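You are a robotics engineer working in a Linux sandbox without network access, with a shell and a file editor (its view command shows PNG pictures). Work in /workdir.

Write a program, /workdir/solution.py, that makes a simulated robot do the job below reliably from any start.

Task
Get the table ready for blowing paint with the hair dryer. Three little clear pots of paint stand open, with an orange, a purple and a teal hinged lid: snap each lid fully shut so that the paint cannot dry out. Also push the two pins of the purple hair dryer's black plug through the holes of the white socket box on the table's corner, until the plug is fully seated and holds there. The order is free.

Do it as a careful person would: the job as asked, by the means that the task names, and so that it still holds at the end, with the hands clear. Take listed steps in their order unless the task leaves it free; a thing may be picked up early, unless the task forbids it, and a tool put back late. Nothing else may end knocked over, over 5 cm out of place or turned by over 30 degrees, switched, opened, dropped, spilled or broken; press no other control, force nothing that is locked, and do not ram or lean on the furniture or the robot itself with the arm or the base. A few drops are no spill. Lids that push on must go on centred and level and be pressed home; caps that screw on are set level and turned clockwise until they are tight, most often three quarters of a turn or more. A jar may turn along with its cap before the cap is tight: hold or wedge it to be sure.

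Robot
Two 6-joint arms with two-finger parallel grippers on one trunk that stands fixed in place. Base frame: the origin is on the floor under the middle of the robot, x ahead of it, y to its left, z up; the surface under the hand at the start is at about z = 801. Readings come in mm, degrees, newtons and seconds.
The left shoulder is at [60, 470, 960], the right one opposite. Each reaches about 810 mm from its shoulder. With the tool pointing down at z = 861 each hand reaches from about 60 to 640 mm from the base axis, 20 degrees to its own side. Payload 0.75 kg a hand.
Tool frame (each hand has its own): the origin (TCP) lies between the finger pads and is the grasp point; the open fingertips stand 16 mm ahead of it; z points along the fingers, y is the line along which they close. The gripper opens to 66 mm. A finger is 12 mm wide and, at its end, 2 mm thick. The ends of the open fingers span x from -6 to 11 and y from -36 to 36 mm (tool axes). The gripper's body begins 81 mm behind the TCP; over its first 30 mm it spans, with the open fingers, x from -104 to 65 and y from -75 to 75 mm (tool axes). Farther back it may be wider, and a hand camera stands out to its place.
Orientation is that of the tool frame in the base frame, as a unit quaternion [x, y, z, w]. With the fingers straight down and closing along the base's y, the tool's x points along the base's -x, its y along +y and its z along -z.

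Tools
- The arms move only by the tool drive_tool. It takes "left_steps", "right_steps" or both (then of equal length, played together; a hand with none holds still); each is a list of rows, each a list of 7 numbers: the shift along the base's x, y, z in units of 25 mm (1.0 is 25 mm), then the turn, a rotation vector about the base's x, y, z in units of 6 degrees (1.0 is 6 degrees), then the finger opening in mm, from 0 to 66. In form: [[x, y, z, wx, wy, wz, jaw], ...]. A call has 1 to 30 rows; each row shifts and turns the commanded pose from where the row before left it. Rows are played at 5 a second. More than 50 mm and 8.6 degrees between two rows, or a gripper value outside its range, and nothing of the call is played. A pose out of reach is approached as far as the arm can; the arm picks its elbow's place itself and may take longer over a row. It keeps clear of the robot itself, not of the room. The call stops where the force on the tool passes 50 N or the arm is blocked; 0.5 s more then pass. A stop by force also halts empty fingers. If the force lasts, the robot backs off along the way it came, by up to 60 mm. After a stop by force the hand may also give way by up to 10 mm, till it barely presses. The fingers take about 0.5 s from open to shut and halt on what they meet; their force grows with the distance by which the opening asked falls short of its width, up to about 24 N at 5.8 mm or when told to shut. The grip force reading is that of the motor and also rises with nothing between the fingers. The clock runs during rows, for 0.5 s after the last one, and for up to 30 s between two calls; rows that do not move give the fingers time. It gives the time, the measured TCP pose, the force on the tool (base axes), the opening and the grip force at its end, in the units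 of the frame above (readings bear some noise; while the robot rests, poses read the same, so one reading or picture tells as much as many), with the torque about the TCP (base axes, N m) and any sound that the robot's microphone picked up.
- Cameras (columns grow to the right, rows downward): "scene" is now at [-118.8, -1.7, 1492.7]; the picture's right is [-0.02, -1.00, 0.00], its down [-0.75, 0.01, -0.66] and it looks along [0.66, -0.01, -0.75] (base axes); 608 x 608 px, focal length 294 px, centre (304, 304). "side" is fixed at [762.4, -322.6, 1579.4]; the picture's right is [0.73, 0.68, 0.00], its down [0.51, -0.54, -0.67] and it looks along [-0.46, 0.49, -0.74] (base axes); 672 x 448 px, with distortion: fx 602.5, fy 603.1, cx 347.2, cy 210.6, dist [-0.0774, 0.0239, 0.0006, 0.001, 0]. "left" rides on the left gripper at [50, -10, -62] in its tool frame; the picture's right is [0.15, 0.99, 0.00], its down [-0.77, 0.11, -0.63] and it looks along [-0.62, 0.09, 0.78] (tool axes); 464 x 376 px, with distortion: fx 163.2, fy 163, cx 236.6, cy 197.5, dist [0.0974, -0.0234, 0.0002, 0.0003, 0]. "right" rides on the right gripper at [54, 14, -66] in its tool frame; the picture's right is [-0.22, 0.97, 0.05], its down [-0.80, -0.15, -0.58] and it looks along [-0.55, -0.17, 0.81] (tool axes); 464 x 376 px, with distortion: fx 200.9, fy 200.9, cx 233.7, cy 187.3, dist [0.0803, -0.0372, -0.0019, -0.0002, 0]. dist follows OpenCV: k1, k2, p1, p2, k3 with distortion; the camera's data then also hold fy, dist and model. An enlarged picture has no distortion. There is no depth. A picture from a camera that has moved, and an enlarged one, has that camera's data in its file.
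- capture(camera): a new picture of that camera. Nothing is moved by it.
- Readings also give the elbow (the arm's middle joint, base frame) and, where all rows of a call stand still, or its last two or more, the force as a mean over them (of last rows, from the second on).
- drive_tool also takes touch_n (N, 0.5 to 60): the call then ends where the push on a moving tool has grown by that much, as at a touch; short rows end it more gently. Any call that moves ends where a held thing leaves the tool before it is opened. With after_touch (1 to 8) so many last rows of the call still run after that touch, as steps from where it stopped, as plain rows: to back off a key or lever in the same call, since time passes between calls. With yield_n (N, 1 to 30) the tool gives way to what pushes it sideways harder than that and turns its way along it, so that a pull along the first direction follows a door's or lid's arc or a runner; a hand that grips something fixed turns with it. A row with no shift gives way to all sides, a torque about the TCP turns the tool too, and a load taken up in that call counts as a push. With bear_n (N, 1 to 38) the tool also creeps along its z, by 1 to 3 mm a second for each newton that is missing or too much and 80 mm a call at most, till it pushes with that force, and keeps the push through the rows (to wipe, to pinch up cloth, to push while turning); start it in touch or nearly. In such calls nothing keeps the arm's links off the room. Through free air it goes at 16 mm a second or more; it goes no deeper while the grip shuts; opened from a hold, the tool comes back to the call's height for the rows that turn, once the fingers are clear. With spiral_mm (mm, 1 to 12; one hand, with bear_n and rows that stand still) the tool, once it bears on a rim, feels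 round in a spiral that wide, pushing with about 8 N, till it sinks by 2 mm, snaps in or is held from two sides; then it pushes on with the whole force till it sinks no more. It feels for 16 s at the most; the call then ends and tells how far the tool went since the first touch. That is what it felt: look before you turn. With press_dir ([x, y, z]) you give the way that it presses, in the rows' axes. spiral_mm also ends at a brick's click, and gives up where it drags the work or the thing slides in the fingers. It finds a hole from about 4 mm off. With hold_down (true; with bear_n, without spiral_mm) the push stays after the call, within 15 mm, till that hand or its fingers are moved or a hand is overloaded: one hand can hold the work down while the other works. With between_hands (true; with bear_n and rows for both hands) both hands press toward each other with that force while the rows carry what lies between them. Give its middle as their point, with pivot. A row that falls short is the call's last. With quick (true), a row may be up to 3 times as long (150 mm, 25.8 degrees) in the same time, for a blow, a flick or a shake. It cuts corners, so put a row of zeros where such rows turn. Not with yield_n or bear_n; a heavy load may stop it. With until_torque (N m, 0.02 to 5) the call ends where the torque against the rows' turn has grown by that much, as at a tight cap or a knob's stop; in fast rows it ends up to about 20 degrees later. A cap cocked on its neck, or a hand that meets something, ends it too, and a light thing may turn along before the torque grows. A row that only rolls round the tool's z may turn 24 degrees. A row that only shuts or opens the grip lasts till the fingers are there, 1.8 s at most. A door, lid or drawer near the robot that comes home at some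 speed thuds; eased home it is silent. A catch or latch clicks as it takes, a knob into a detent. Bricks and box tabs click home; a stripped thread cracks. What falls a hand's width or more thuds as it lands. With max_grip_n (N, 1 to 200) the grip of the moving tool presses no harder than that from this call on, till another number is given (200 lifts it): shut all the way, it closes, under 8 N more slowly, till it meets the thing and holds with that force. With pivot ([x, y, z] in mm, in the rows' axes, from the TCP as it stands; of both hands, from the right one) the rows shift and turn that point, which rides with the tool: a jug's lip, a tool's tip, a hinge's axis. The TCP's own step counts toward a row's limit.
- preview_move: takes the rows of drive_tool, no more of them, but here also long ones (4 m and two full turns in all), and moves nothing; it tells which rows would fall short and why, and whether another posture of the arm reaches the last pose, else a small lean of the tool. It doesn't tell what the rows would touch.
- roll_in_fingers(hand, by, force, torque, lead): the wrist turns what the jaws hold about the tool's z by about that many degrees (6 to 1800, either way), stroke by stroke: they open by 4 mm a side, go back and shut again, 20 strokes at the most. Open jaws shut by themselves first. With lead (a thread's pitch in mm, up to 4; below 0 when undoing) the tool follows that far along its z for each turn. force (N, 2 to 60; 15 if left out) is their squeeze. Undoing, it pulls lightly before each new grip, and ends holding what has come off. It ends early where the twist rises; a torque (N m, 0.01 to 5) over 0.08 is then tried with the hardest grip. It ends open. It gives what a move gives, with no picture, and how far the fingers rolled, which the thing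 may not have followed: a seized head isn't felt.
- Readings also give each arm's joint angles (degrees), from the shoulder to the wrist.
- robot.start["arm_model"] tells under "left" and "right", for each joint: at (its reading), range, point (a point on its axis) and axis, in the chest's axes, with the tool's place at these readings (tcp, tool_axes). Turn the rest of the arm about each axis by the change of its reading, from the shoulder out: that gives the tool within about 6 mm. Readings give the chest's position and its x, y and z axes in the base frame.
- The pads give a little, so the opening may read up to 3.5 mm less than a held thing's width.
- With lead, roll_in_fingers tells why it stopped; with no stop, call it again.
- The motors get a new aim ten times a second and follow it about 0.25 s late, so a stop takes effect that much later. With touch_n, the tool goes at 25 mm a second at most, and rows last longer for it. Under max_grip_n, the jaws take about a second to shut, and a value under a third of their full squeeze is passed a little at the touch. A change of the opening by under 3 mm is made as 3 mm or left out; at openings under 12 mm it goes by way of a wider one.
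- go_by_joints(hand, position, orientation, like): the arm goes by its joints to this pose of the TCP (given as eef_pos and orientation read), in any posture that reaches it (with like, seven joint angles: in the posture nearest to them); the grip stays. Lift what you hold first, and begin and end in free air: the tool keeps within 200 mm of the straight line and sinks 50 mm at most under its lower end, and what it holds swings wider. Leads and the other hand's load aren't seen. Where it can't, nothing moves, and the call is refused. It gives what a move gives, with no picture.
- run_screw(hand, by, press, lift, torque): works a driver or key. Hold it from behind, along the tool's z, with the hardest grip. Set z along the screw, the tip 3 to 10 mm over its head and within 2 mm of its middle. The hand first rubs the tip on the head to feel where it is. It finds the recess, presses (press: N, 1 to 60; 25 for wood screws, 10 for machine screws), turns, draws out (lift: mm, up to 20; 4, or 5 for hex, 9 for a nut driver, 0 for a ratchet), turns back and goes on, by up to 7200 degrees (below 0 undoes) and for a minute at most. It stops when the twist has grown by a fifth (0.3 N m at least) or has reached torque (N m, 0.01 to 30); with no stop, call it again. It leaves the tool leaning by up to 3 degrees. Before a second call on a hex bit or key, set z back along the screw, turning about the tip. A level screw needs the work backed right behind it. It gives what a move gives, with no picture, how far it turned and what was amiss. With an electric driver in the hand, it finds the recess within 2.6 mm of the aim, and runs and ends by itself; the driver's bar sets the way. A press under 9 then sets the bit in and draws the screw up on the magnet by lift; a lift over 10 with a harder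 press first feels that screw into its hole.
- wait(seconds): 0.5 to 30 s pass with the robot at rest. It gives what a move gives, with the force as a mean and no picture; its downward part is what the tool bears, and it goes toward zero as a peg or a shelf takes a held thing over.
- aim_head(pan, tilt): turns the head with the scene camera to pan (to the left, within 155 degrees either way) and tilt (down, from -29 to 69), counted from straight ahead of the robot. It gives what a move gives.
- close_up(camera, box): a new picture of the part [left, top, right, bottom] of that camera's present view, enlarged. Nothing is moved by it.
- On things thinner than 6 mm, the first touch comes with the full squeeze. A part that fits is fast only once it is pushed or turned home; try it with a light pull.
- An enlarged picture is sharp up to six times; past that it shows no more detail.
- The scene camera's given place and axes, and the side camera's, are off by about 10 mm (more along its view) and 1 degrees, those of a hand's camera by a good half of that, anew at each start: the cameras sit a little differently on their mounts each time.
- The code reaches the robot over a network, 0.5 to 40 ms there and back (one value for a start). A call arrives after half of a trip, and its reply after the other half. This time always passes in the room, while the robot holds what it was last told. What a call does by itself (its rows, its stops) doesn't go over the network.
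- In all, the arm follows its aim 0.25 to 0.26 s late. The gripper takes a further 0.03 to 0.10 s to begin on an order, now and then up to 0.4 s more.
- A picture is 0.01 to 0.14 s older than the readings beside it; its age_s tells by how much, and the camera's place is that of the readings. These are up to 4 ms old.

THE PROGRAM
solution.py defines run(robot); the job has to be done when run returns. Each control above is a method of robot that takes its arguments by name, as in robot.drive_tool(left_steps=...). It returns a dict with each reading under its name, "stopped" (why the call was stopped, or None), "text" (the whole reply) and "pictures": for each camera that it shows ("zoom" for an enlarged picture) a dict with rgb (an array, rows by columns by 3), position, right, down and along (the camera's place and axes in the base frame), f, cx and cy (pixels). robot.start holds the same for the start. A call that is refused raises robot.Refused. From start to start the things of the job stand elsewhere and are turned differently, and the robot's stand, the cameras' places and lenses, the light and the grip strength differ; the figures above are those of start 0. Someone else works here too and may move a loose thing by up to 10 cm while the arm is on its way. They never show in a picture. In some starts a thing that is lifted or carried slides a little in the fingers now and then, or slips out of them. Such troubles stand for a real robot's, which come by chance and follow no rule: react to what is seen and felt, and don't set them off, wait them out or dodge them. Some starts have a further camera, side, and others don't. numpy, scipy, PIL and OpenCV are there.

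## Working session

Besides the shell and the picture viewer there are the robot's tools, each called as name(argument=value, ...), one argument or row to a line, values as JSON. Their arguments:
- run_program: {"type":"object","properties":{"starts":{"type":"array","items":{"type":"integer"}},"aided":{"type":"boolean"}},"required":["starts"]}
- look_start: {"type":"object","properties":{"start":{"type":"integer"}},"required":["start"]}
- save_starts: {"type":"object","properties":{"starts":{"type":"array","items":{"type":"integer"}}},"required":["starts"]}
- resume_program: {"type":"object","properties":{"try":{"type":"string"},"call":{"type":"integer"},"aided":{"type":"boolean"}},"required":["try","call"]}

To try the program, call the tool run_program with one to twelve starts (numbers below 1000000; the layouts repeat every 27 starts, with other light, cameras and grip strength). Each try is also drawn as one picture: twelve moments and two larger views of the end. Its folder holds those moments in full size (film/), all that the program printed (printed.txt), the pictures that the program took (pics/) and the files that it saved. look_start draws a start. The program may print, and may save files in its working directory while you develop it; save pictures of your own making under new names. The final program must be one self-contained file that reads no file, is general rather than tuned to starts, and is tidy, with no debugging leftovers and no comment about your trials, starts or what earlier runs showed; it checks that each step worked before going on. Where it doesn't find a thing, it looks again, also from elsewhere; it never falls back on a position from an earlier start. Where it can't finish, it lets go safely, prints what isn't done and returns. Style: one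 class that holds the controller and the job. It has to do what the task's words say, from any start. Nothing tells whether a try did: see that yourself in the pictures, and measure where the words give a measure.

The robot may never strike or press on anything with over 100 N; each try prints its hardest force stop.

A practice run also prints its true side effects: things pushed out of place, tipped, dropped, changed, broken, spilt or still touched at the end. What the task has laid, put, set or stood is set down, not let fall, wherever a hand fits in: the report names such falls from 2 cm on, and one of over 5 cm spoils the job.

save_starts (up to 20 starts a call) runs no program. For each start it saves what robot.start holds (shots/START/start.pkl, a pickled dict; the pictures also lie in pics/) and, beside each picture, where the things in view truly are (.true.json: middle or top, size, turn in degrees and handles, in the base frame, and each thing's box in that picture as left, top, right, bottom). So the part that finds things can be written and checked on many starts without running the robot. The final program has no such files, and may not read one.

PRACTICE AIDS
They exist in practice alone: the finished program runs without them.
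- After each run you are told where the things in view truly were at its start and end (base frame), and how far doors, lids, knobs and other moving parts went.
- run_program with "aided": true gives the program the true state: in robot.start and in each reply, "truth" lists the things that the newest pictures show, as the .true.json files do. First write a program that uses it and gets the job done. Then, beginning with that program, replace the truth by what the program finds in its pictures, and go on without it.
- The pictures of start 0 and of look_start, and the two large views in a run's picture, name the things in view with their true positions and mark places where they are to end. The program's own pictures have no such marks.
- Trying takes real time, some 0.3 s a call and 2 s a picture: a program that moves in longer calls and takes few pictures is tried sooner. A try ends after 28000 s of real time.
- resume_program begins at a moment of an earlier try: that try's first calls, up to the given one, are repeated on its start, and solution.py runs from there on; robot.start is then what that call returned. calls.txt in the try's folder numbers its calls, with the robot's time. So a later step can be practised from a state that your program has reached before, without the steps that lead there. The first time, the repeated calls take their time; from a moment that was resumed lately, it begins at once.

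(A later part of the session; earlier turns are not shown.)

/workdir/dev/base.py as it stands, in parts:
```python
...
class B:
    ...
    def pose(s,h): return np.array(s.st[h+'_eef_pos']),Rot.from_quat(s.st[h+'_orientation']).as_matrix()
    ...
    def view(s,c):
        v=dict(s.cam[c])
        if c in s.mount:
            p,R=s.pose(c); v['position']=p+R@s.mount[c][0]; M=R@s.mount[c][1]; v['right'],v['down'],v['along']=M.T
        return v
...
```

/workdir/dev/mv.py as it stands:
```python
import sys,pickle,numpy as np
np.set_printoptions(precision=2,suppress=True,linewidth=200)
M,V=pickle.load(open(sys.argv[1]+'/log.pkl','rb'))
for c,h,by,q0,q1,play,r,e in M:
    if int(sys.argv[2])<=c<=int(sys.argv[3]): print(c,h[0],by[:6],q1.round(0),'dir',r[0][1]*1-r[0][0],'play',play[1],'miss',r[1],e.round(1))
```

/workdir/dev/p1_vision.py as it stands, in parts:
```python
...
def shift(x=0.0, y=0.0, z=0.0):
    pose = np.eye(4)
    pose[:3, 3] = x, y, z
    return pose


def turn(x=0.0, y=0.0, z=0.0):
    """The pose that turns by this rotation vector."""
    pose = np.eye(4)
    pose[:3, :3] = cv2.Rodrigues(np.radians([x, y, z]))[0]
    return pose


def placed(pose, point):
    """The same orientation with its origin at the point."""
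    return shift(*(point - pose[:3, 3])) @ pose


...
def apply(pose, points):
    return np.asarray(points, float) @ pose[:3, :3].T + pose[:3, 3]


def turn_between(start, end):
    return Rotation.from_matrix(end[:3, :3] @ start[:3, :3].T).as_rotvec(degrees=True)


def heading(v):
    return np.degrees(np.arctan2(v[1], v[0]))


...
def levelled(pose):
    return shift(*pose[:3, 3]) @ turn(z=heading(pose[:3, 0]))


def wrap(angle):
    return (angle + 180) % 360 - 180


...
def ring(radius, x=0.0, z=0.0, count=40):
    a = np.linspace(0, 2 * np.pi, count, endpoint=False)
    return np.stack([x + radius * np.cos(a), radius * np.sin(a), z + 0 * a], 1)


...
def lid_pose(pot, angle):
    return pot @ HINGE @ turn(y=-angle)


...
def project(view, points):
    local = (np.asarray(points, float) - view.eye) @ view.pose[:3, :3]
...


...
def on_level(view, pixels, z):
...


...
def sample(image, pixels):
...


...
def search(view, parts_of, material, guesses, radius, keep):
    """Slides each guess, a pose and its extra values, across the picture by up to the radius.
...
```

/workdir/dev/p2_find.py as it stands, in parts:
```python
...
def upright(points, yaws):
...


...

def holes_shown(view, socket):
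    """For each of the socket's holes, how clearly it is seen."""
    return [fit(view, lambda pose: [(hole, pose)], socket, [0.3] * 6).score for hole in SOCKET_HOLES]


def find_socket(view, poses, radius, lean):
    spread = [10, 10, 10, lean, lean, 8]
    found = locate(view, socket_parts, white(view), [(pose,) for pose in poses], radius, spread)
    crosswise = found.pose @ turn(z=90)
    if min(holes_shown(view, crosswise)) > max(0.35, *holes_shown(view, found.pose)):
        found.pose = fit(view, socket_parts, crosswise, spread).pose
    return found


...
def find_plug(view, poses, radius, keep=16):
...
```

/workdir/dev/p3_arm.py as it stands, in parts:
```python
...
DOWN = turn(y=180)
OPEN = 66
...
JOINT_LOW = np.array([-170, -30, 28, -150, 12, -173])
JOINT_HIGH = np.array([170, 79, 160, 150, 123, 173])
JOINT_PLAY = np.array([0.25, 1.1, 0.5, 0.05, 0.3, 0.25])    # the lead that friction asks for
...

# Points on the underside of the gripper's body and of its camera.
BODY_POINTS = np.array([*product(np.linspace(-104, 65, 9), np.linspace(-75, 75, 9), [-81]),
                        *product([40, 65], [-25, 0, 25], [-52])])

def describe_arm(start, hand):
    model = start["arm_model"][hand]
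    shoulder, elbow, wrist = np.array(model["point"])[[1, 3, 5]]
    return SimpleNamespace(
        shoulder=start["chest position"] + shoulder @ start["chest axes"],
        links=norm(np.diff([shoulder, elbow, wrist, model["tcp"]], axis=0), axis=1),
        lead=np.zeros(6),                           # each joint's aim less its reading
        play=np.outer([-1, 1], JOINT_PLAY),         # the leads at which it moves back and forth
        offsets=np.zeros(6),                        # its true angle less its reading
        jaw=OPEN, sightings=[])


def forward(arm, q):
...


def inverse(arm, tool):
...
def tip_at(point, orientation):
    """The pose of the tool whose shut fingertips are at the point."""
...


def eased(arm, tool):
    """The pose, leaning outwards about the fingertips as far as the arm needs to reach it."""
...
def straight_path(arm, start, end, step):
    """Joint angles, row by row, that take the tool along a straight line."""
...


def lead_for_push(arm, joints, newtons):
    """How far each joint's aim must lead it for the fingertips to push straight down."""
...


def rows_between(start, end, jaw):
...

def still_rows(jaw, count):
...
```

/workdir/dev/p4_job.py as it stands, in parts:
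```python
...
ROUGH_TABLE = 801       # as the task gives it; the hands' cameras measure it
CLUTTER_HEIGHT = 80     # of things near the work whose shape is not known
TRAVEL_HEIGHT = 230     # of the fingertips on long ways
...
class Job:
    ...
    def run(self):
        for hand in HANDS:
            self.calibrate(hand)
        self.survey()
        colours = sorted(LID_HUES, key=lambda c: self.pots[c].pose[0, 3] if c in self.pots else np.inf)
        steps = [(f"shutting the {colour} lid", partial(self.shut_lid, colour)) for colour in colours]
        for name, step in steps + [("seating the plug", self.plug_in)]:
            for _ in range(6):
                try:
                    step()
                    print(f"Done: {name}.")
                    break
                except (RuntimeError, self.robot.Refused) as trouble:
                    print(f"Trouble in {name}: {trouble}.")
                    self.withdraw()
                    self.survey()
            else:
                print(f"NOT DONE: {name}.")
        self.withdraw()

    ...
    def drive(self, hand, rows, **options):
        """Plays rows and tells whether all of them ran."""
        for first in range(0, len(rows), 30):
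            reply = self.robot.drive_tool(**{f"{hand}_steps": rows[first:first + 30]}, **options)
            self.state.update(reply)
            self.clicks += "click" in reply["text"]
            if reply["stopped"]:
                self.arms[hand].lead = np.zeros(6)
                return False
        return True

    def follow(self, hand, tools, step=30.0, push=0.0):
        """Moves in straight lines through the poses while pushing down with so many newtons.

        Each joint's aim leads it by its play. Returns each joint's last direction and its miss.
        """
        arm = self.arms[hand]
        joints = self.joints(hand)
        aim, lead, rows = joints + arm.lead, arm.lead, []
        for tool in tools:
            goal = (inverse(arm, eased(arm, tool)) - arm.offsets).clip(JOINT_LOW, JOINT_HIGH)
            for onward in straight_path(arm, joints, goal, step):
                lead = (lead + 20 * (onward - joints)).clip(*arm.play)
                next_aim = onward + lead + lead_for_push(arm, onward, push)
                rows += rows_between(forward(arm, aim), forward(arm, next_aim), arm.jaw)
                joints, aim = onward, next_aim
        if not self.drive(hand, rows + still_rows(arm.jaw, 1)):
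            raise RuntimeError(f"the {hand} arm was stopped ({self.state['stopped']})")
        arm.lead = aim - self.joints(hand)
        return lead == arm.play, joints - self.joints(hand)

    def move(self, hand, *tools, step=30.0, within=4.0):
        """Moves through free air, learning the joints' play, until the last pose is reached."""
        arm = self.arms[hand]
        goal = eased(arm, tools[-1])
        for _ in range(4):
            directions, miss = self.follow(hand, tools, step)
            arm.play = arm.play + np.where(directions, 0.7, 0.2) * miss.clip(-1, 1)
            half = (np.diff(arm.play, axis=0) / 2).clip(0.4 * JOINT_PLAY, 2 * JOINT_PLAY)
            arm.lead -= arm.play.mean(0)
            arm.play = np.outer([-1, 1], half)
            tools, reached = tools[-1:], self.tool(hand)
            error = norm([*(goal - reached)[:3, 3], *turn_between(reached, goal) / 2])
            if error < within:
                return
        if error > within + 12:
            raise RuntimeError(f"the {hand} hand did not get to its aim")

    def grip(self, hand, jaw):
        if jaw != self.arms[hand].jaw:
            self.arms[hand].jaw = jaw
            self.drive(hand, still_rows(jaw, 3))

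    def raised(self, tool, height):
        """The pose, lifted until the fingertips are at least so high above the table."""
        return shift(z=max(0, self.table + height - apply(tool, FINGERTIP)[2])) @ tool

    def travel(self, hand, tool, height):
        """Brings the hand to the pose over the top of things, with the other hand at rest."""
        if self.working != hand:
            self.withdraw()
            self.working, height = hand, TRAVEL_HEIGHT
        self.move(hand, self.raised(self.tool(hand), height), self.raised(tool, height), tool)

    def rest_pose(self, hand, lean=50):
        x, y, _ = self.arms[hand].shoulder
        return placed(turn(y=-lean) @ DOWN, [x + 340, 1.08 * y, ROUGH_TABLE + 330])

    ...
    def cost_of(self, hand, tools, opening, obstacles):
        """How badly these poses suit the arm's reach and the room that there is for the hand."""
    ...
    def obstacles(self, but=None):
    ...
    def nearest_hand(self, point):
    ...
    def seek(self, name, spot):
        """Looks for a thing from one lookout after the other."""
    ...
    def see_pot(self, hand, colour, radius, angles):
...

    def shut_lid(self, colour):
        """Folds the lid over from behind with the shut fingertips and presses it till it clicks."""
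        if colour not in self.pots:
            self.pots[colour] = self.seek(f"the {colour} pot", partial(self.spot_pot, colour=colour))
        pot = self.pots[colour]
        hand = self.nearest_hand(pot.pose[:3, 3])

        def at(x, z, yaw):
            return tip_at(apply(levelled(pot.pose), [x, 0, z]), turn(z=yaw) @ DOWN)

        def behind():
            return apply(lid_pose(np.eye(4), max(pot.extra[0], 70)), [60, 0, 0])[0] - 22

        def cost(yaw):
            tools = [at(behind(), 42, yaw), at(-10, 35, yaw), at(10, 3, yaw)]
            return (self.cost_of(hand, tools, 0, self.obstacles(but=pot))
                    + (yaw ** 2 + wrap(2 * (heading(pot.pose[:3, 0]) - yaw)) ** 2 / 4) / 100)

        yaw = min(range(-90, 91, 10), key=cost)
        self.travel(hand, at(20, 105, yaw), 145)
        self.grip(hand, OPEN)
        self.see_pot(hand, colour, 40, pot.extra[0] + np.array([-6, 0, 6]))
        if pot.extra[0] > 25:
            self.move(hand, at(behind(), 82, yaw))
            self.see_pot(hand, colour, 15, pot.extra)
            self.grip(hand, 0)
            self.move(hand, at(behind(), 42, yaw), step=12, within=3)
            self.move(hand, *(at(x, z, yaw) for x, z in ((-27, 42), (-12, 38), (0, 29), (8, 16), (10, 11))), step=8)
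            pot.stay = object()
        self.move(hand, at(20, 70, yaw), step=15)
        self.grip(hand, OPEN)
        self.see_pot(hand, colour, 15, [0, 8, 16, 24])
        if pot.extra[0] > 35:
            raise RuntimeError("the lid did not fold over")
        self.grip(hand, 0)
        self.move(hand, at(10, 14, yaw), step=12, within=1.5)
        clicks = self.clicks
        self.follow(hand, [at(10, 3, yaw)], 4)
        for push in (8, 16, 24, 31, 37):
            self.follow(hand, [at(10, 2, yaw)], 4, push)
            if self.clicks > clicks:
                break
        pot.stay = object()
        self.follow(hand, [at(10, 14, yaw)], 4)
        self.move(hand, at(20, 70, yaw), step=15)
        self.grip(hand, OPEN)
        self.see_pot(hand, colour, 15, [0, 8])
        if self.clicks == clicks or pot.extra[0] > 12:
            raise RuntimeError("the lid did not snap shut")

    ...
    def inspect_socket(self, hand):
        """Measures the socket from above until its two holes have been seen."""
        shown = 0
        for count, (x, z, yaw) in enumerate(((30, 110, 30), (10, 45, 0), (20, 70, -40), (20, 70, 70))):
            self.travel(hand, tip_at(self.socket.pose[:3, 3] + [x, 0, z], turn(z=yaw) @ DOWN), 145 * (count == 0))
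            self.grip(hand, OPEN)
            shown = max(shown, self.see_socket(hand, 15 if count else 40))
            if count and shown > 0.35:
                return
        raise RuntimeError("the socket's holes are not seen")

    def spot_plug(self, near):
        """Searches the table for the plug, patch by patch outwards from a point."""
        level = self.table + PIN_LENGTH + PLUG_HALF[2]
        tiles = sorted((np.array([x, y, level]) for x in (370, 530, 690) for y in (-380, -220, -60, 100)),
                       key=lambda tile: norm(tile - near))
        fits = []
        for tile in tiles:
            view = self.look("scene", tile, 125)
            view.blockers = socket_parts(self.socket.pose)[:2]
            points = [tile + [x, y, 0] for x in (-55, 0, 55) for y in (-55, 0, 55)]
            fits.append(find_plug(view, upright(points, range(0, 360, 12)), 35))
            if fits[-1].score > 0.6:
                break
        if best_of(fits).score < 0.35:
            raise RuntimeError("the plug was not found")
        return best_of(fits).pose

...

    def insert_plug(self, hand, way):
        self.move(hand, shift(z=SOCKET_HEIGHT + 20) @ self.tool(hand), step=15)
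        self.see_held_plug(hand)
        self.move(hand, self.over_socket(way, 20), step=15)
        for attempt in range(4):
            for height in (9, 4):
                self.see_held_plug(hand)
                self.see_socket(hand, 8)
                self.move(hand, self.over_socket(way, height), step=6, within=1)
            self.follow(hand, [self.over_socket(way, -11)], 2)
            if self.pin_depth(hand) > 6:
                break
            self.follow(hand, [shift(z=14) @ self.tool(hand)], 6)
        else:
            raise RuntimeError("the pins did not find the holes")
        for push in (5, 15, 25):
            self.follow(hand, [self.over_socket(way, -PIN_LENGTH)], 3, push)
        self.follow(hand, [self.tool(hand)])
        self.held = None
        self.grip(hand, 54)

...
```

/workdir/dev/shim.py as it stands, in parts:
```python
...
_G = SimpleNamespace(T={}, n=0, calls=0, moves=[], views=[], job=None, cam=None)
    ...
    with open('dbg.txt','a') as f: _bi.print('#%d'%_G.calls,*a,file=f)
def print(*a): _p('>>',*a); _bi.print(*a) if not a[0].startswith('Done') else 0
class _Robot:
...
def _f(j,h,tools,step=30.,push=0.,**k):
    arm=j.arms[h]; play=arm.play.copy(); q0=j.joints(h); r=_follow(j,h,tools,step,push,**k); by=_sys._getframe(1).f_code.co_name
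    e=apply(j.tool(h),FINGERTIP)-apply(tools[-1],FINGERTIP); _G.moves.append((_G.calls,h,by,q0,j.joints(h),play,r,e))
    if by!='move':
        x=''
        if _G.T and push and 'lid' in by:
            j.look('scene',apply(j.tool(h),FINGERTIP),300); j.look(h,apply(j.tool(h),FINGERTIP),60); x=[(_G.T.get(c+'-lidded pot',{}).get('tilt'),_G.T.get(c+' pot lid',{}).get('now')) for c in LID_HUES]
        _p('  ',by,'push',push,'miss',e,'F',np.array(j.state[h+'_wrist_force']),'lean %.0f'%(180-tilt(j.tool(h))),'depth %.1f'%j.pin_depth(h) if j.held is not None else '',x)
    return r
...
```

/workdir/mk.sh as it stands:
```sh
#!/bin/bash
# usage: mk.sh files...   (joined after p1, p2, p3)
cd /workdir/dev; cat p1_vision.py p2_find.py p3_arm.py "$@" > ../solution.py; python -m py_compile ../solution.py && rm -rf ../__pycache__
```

View /workdir/pics/m.png

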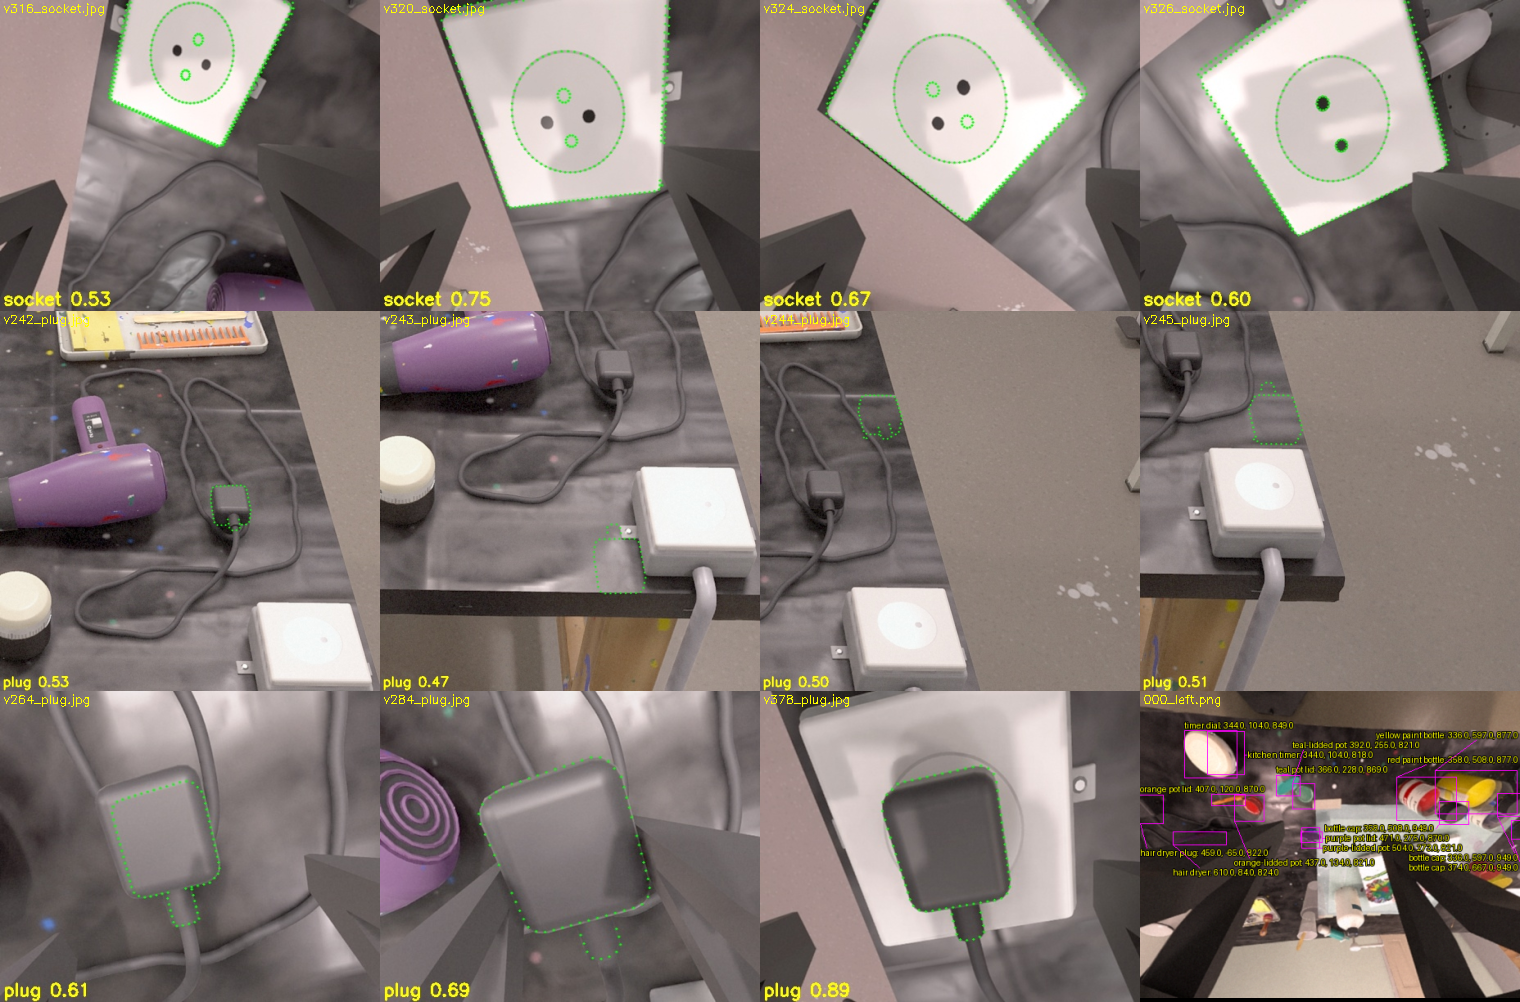

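```bash
cd /workdir/dev && cat > ed.py <<'E'
import re
def sub(f,a,b,n=1):
    s=open('/workdir/dev/'+f).read(); assert s.count(a)>=1,(f,a); assert n!=1 or s.count(a)==1,('many',a); open('/workdir/dev/'+f,'w').write(s.replace(a,b))
def fn(f,name,new):
    "replace function/method `name` by new text"
    s=open('/workdir/dev/'+f).read(); m=re.search(r'^( *)def '+name+r'\(',s,re.M); assert m,name
    e=re.search(r'\n+(?= {0,%d}\S)|\n*\Z'%len(m.group(1)),s[m.end():])
    open('/workdir/dev/'+f,'w').write(s[:m.start()]+new.strip('\n')+s[m.end()+e.start():])
E
python - <<'E'
from ed import *
fn('p2_find.py','holes_shown','''
def holes_shown(view, socket):
    """For each of the socket's holes, how much darker it is than the plate all round it."""
    def grey(radius, x):
        return sample(view.soft, project(view, apply(socket, ring(radius, x)))).mean(-1)

    return [np.percentile(grey(4.8, x), 10) - np.median(grey(1.2, x)) for x in (-9.5, 9.5)]
''')
sub('p2_find.py',"if min(holes_shown(view, crosswise)) > max(0.35, *holes_shown(view, found.pose)):","if min(holes_shown(view, crosswise)) > max(0.15, *holes_shown(view, found.pose)):")
sub('p4_job.py',"shown > 0.35","shown > 0.15")
sub('p3_arm.py',"""        lead=np.zeros(6),                           # each joint's aim less its reading
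        play=np.outer([-1, 1], JOINT_PLAY),         # the leads at which it moves back and forth
        offsets=np.zeros(6),                        # its true angle less its reading
""","""        play=JOINT_PLAY,        # for each joint: the lead of its aim at which it begins to move,
        slack=np.zeros(6),      # how much of that is taken up, from -1 to 1,
        strain=np.zeros(6),     # the further lead with which it pushes on something,
        offsets=np.zeros(6),    # and its true angle less its reading
""")
sub('p4_job.py',"""            self.clicks += "click" in reply["text"]
            if reply["stopped"]:
                self.arms[hand].lead = np.zeros(6)""","""            self.clicks += "click" in reply["text"] or "snap" in reply["text"]
            if reply["stopped"]:
                self.arms[hand].slack = self.arms[hand].strain = np.zeros(6)""")
fn('p4_job.py','follow','''
    def follow(self, hand, tools, step=30.0, push=0.0):
        """Moves in straight lines through the poses while pushing down with so many newtons."""
        arm = self.arms[hand]
        joints = self.joints(hand)
        aim, rows = joints + arm.slack * arm.play + arm.strain, []
        for tool in tools:
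            goal = (inverse(arm, eased(arm, tool)) - arm.offsets).clip(JOINT_LOW, JOINT_HIGH)
            for onward in straight_path(arm, joints, goal, step):
                arm.slack = SHOULDER_ONLY if push else (arm.slack + 20 * (onward - joints)).clip(-1, 1)
                next_aim = onward + arm.slack * arm.play + lead_for_push(arm, onward, push)
                rows += rows_between(forward(arm, aim), forward(arm, next_aim), arm.jaw)
                joints, aim = onward, next_aim
        if not self.drive(hand, rows + still_rows(arm.jaw, 1)):
            raise RuntimeError(f"the {hand} arm was stopped")
        arm.strain = aim - arm.slack * arm.play - self.joints(hand)
''')
sub('p3_arm.py',"\n# Points on the underside","SHOULDER_ONLY = np.eye(6)[1]\n\n# Points on the underside")
sub('p3_arm.py',"[-25, 0, 25], [-52]","[-25, 0, 25], [-54]")
sub('p4_job.py',"CLUTTER_HEIGHT = 80","CLUTTER_HEIGHT = 75")
fn('p4_job.py','move','''
    def move(self, hand, *tools, step=30.0, within=4.0):
        """Moves through free air and corrects until the tool is within so many mm of the last pose.

        What a joint misses after turning back on a short way tells how much play it has.
        """
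        arm = self.arms[hand]
        goal = eased(arm, tools[-1])
        for _ in range(4):
            start, slack, free = self.joints(hand), arm.slack, not arm.strain.any()
            self.follow(hand, tools, step)
            if free and abs(self.joints(hand) - start).max() < 12:
                more = (arm.slack - slack) * arm.strain.clip(-JOINT_PLAY, JOINT_PLAY) / 12
                arm.play = (arm.play + more).clip(0.5 * JOINT_PLAY, 1.8 * JOINT_PLAY)
            arm.strain = np.zeros(6)
            tools, reached = tools[-1:], self.tool(hand)
            error = norm([*(goal - reached)[:3, 3], *turn_between(reached, goal) / 2])
            if error < within:
                return
        if error > within + 12:
            raise RuntimeError(f"the {hand} hand did not get to its aim")

    def press(self, hand, newtons, travel):
        """Pushes straight down, harder and harder, till something clicks or the force is reached."""
        start, clicks, push, sunk = self.tool(hand), self.clicks, 4.0, 0.0
        for _ in range(16):
            self.follow(hand, [shift(z=-sunk - 1) @ start], push=push)
            before, sunk = sunk, (start - self.tool(hand))[2, 3]
            force = self.state[f"{hand}_wrist_force"]
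            spare = min(newtons - force[2], 47 - norm(force))
            if self.clicks > clicks or sunk > travel or spare < 1.5 or push > 1.6 * newtons:
                break
            if sunk - before < 2:
                push += min(9, 0.7 * spare)
        self.follow(hand, [self.tool(hand)], push=1)
''')
fn('p4_job.py','shut_lid','''
    def shut_lid(self, colour):
        """Folds the lid over from behind with the shut fingertips and presses it till it clicks."""
        if colour not in self.pots:
            self.pots[colour] = self.seek(f"the {colour} pot", partial(self.spot_pot, colour=colour))
        pot, clicks = self.pots[colour], self.clicks
        hand = self.nearest_hand(pot.pose[:3, 3])

        def at(x, z, yaw):
            return tip_at(apply(levelled(pot.pose), [x, 0, z]), turn(z=yaw) @ DOWN)

        def lookout(back, z):
            return tip_at(pot.pose[:3, 3] + apply(turn(z=yaw), [-back, 0, z]), turn(z=yaw) @ DOWN)

        def behind():
            return apply(lid_pose(np.eye(4), max(pot.extra[0], 70)), [60, 0, 0])[0] - 22

        def cost(yaw):
            tools = [at(behind(), 42, yaw), at(-10, 35, yaw), at(10, 3, yaw)]
            return (self.cost_of(hand, tools, 0, self.obstacles(but=pot))
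                    + (yaw ** 2 + wrap(2 * (heading(pot.pose[:3, 0]) - yaw)) ** 2 / 4) / 100)

        yaw = min(range(-90, 91, 10), key=cost)
        self.travel(hand, lookout(70, 115), 150)
        self.grip(hand, OPEN)
        self.see_pot(hand, colour, 40, pot.extra[0] + np.array([-6, 0, 6]))
        if pot.extra[0] > 25:
            self.move(hand, at(behind(), 82, yaw))
            self.see_pot(hand, colour, 20, pot.extra[0] + np.array([-6, 0, 6]))
            self.grip(hand, 0)
            self.move(hand, at(behind(), 75, yaw), at(behind(), 42, yaw), step=12, within=3)
            self.move(hand, *(at(x, z, yaw) for x, z in ((-27, 42), (-12, 38), (0, 29), (8, 16), (10, 11))), step=8, within=8)
        for spot in (12, 15, None):
            pot.stay = object()
            self.travel(hand, lookout(60, 75), 115)
            self.grip(hand, OPEN)
            self.see_pot(hand, colour, 20, [0, 8, 16, 24])
            if self.clicks > clicks and pot.extra[0] < 10:
                return
            if spot is None or pot.extra[0] > 35:
                raise RuntimeError("the lid did not snap shut")
            self.grip(hand, 0)
            self.move(hand, at(spot, 70, yaw), at(spot, 25, yaw), step=15, within=2)
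            self.move(hand, at(spot, 11, yaw), step=6, within=2)
            self.press(hand, 45, 20)
''')
sub('p4_job.py',"""            fits.append(find_plug(view, upright(points, range(0, 360, 12)), 35))
""","""            fits.append(find_plug(view, upright(points, range(0, 360, 12)), 35))
            fits[-1].pose = placed(fits[-1].pose, on_level(view, project(view, fits[-1].pose[:3, 3]), level))
""")
sub('shim.py',"play,r,e))","play,(arm.slack,arm.strain),e))")
sub('shim.py',"if _G.T and push and 'lid' in by:","if 0:")
sub('shim.py',"_bi.print(*a) if not a[0].startswith('Done') else 0","_bi.print(*a) if a[0].startswith('NOT') else 0")
sub('mv.py',"r[0][1]*1-r[0][0],'play',play[1]","r[0].round().astype(int),'play',play")
E
../mk.sh p4_job.py shim.py
cat > rs.py <<'E'
"summary of runs: rs.py NNN"
import sys,glob,re,pickle,numpy as np
np.set_printoptions(precision=2,suppress=True,linewidth=200)
for r in sorted(glob.glob(f'/workdir/runs/{sys.argv[1]}*'),key=lambda s:(s.split('/')[-1][:3],int(re.findall(r'start(\d+)',s)[0]))):
    L=open(r+'/dbg.txt').read().split('\n'); o=[]
    for i,l in enumerate(L):
        if '!!' in l:
            m=re.search(r'F \[(.*?)\]',L[i+1]); w=re.search(r"heard: (.*?)'",l)
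            o.append((w.group(1) if w else 'STOP'+l.split()[0])+('@%.0f'%float(m.group(1).split()[2]) if m and 'press' in L[i+1] else l.split()[0]))
        if '>>' in l: o.append('OK' if 'Done' in l else '\n      '+l.replace('>> Trouble in ','').replace('shutting the ','').replace('seating the ',''))
    sc=lambda pat:[float(l.split()[3]) for l in L if re.match(r'#\d+ '+pat,l)] or [0]
    print(r.split('/')[-1],'pot%.2f sock%.2f plug%.2f scene%.2f/%d fing%.2f'%(min(sc('(teal|orange|purple) (left|right)')),min(sc('socket (left|right)')),min(sc('plug (left|right)')),max(sc('plug scene')),len(sc('plug scene')),min(sc('fingers'))),'ins',[float(l.split('depth')[1].split()[0]) for l in L if 'insert_plug' in l],' '.join(o))
E
```

```text
(no output)
```

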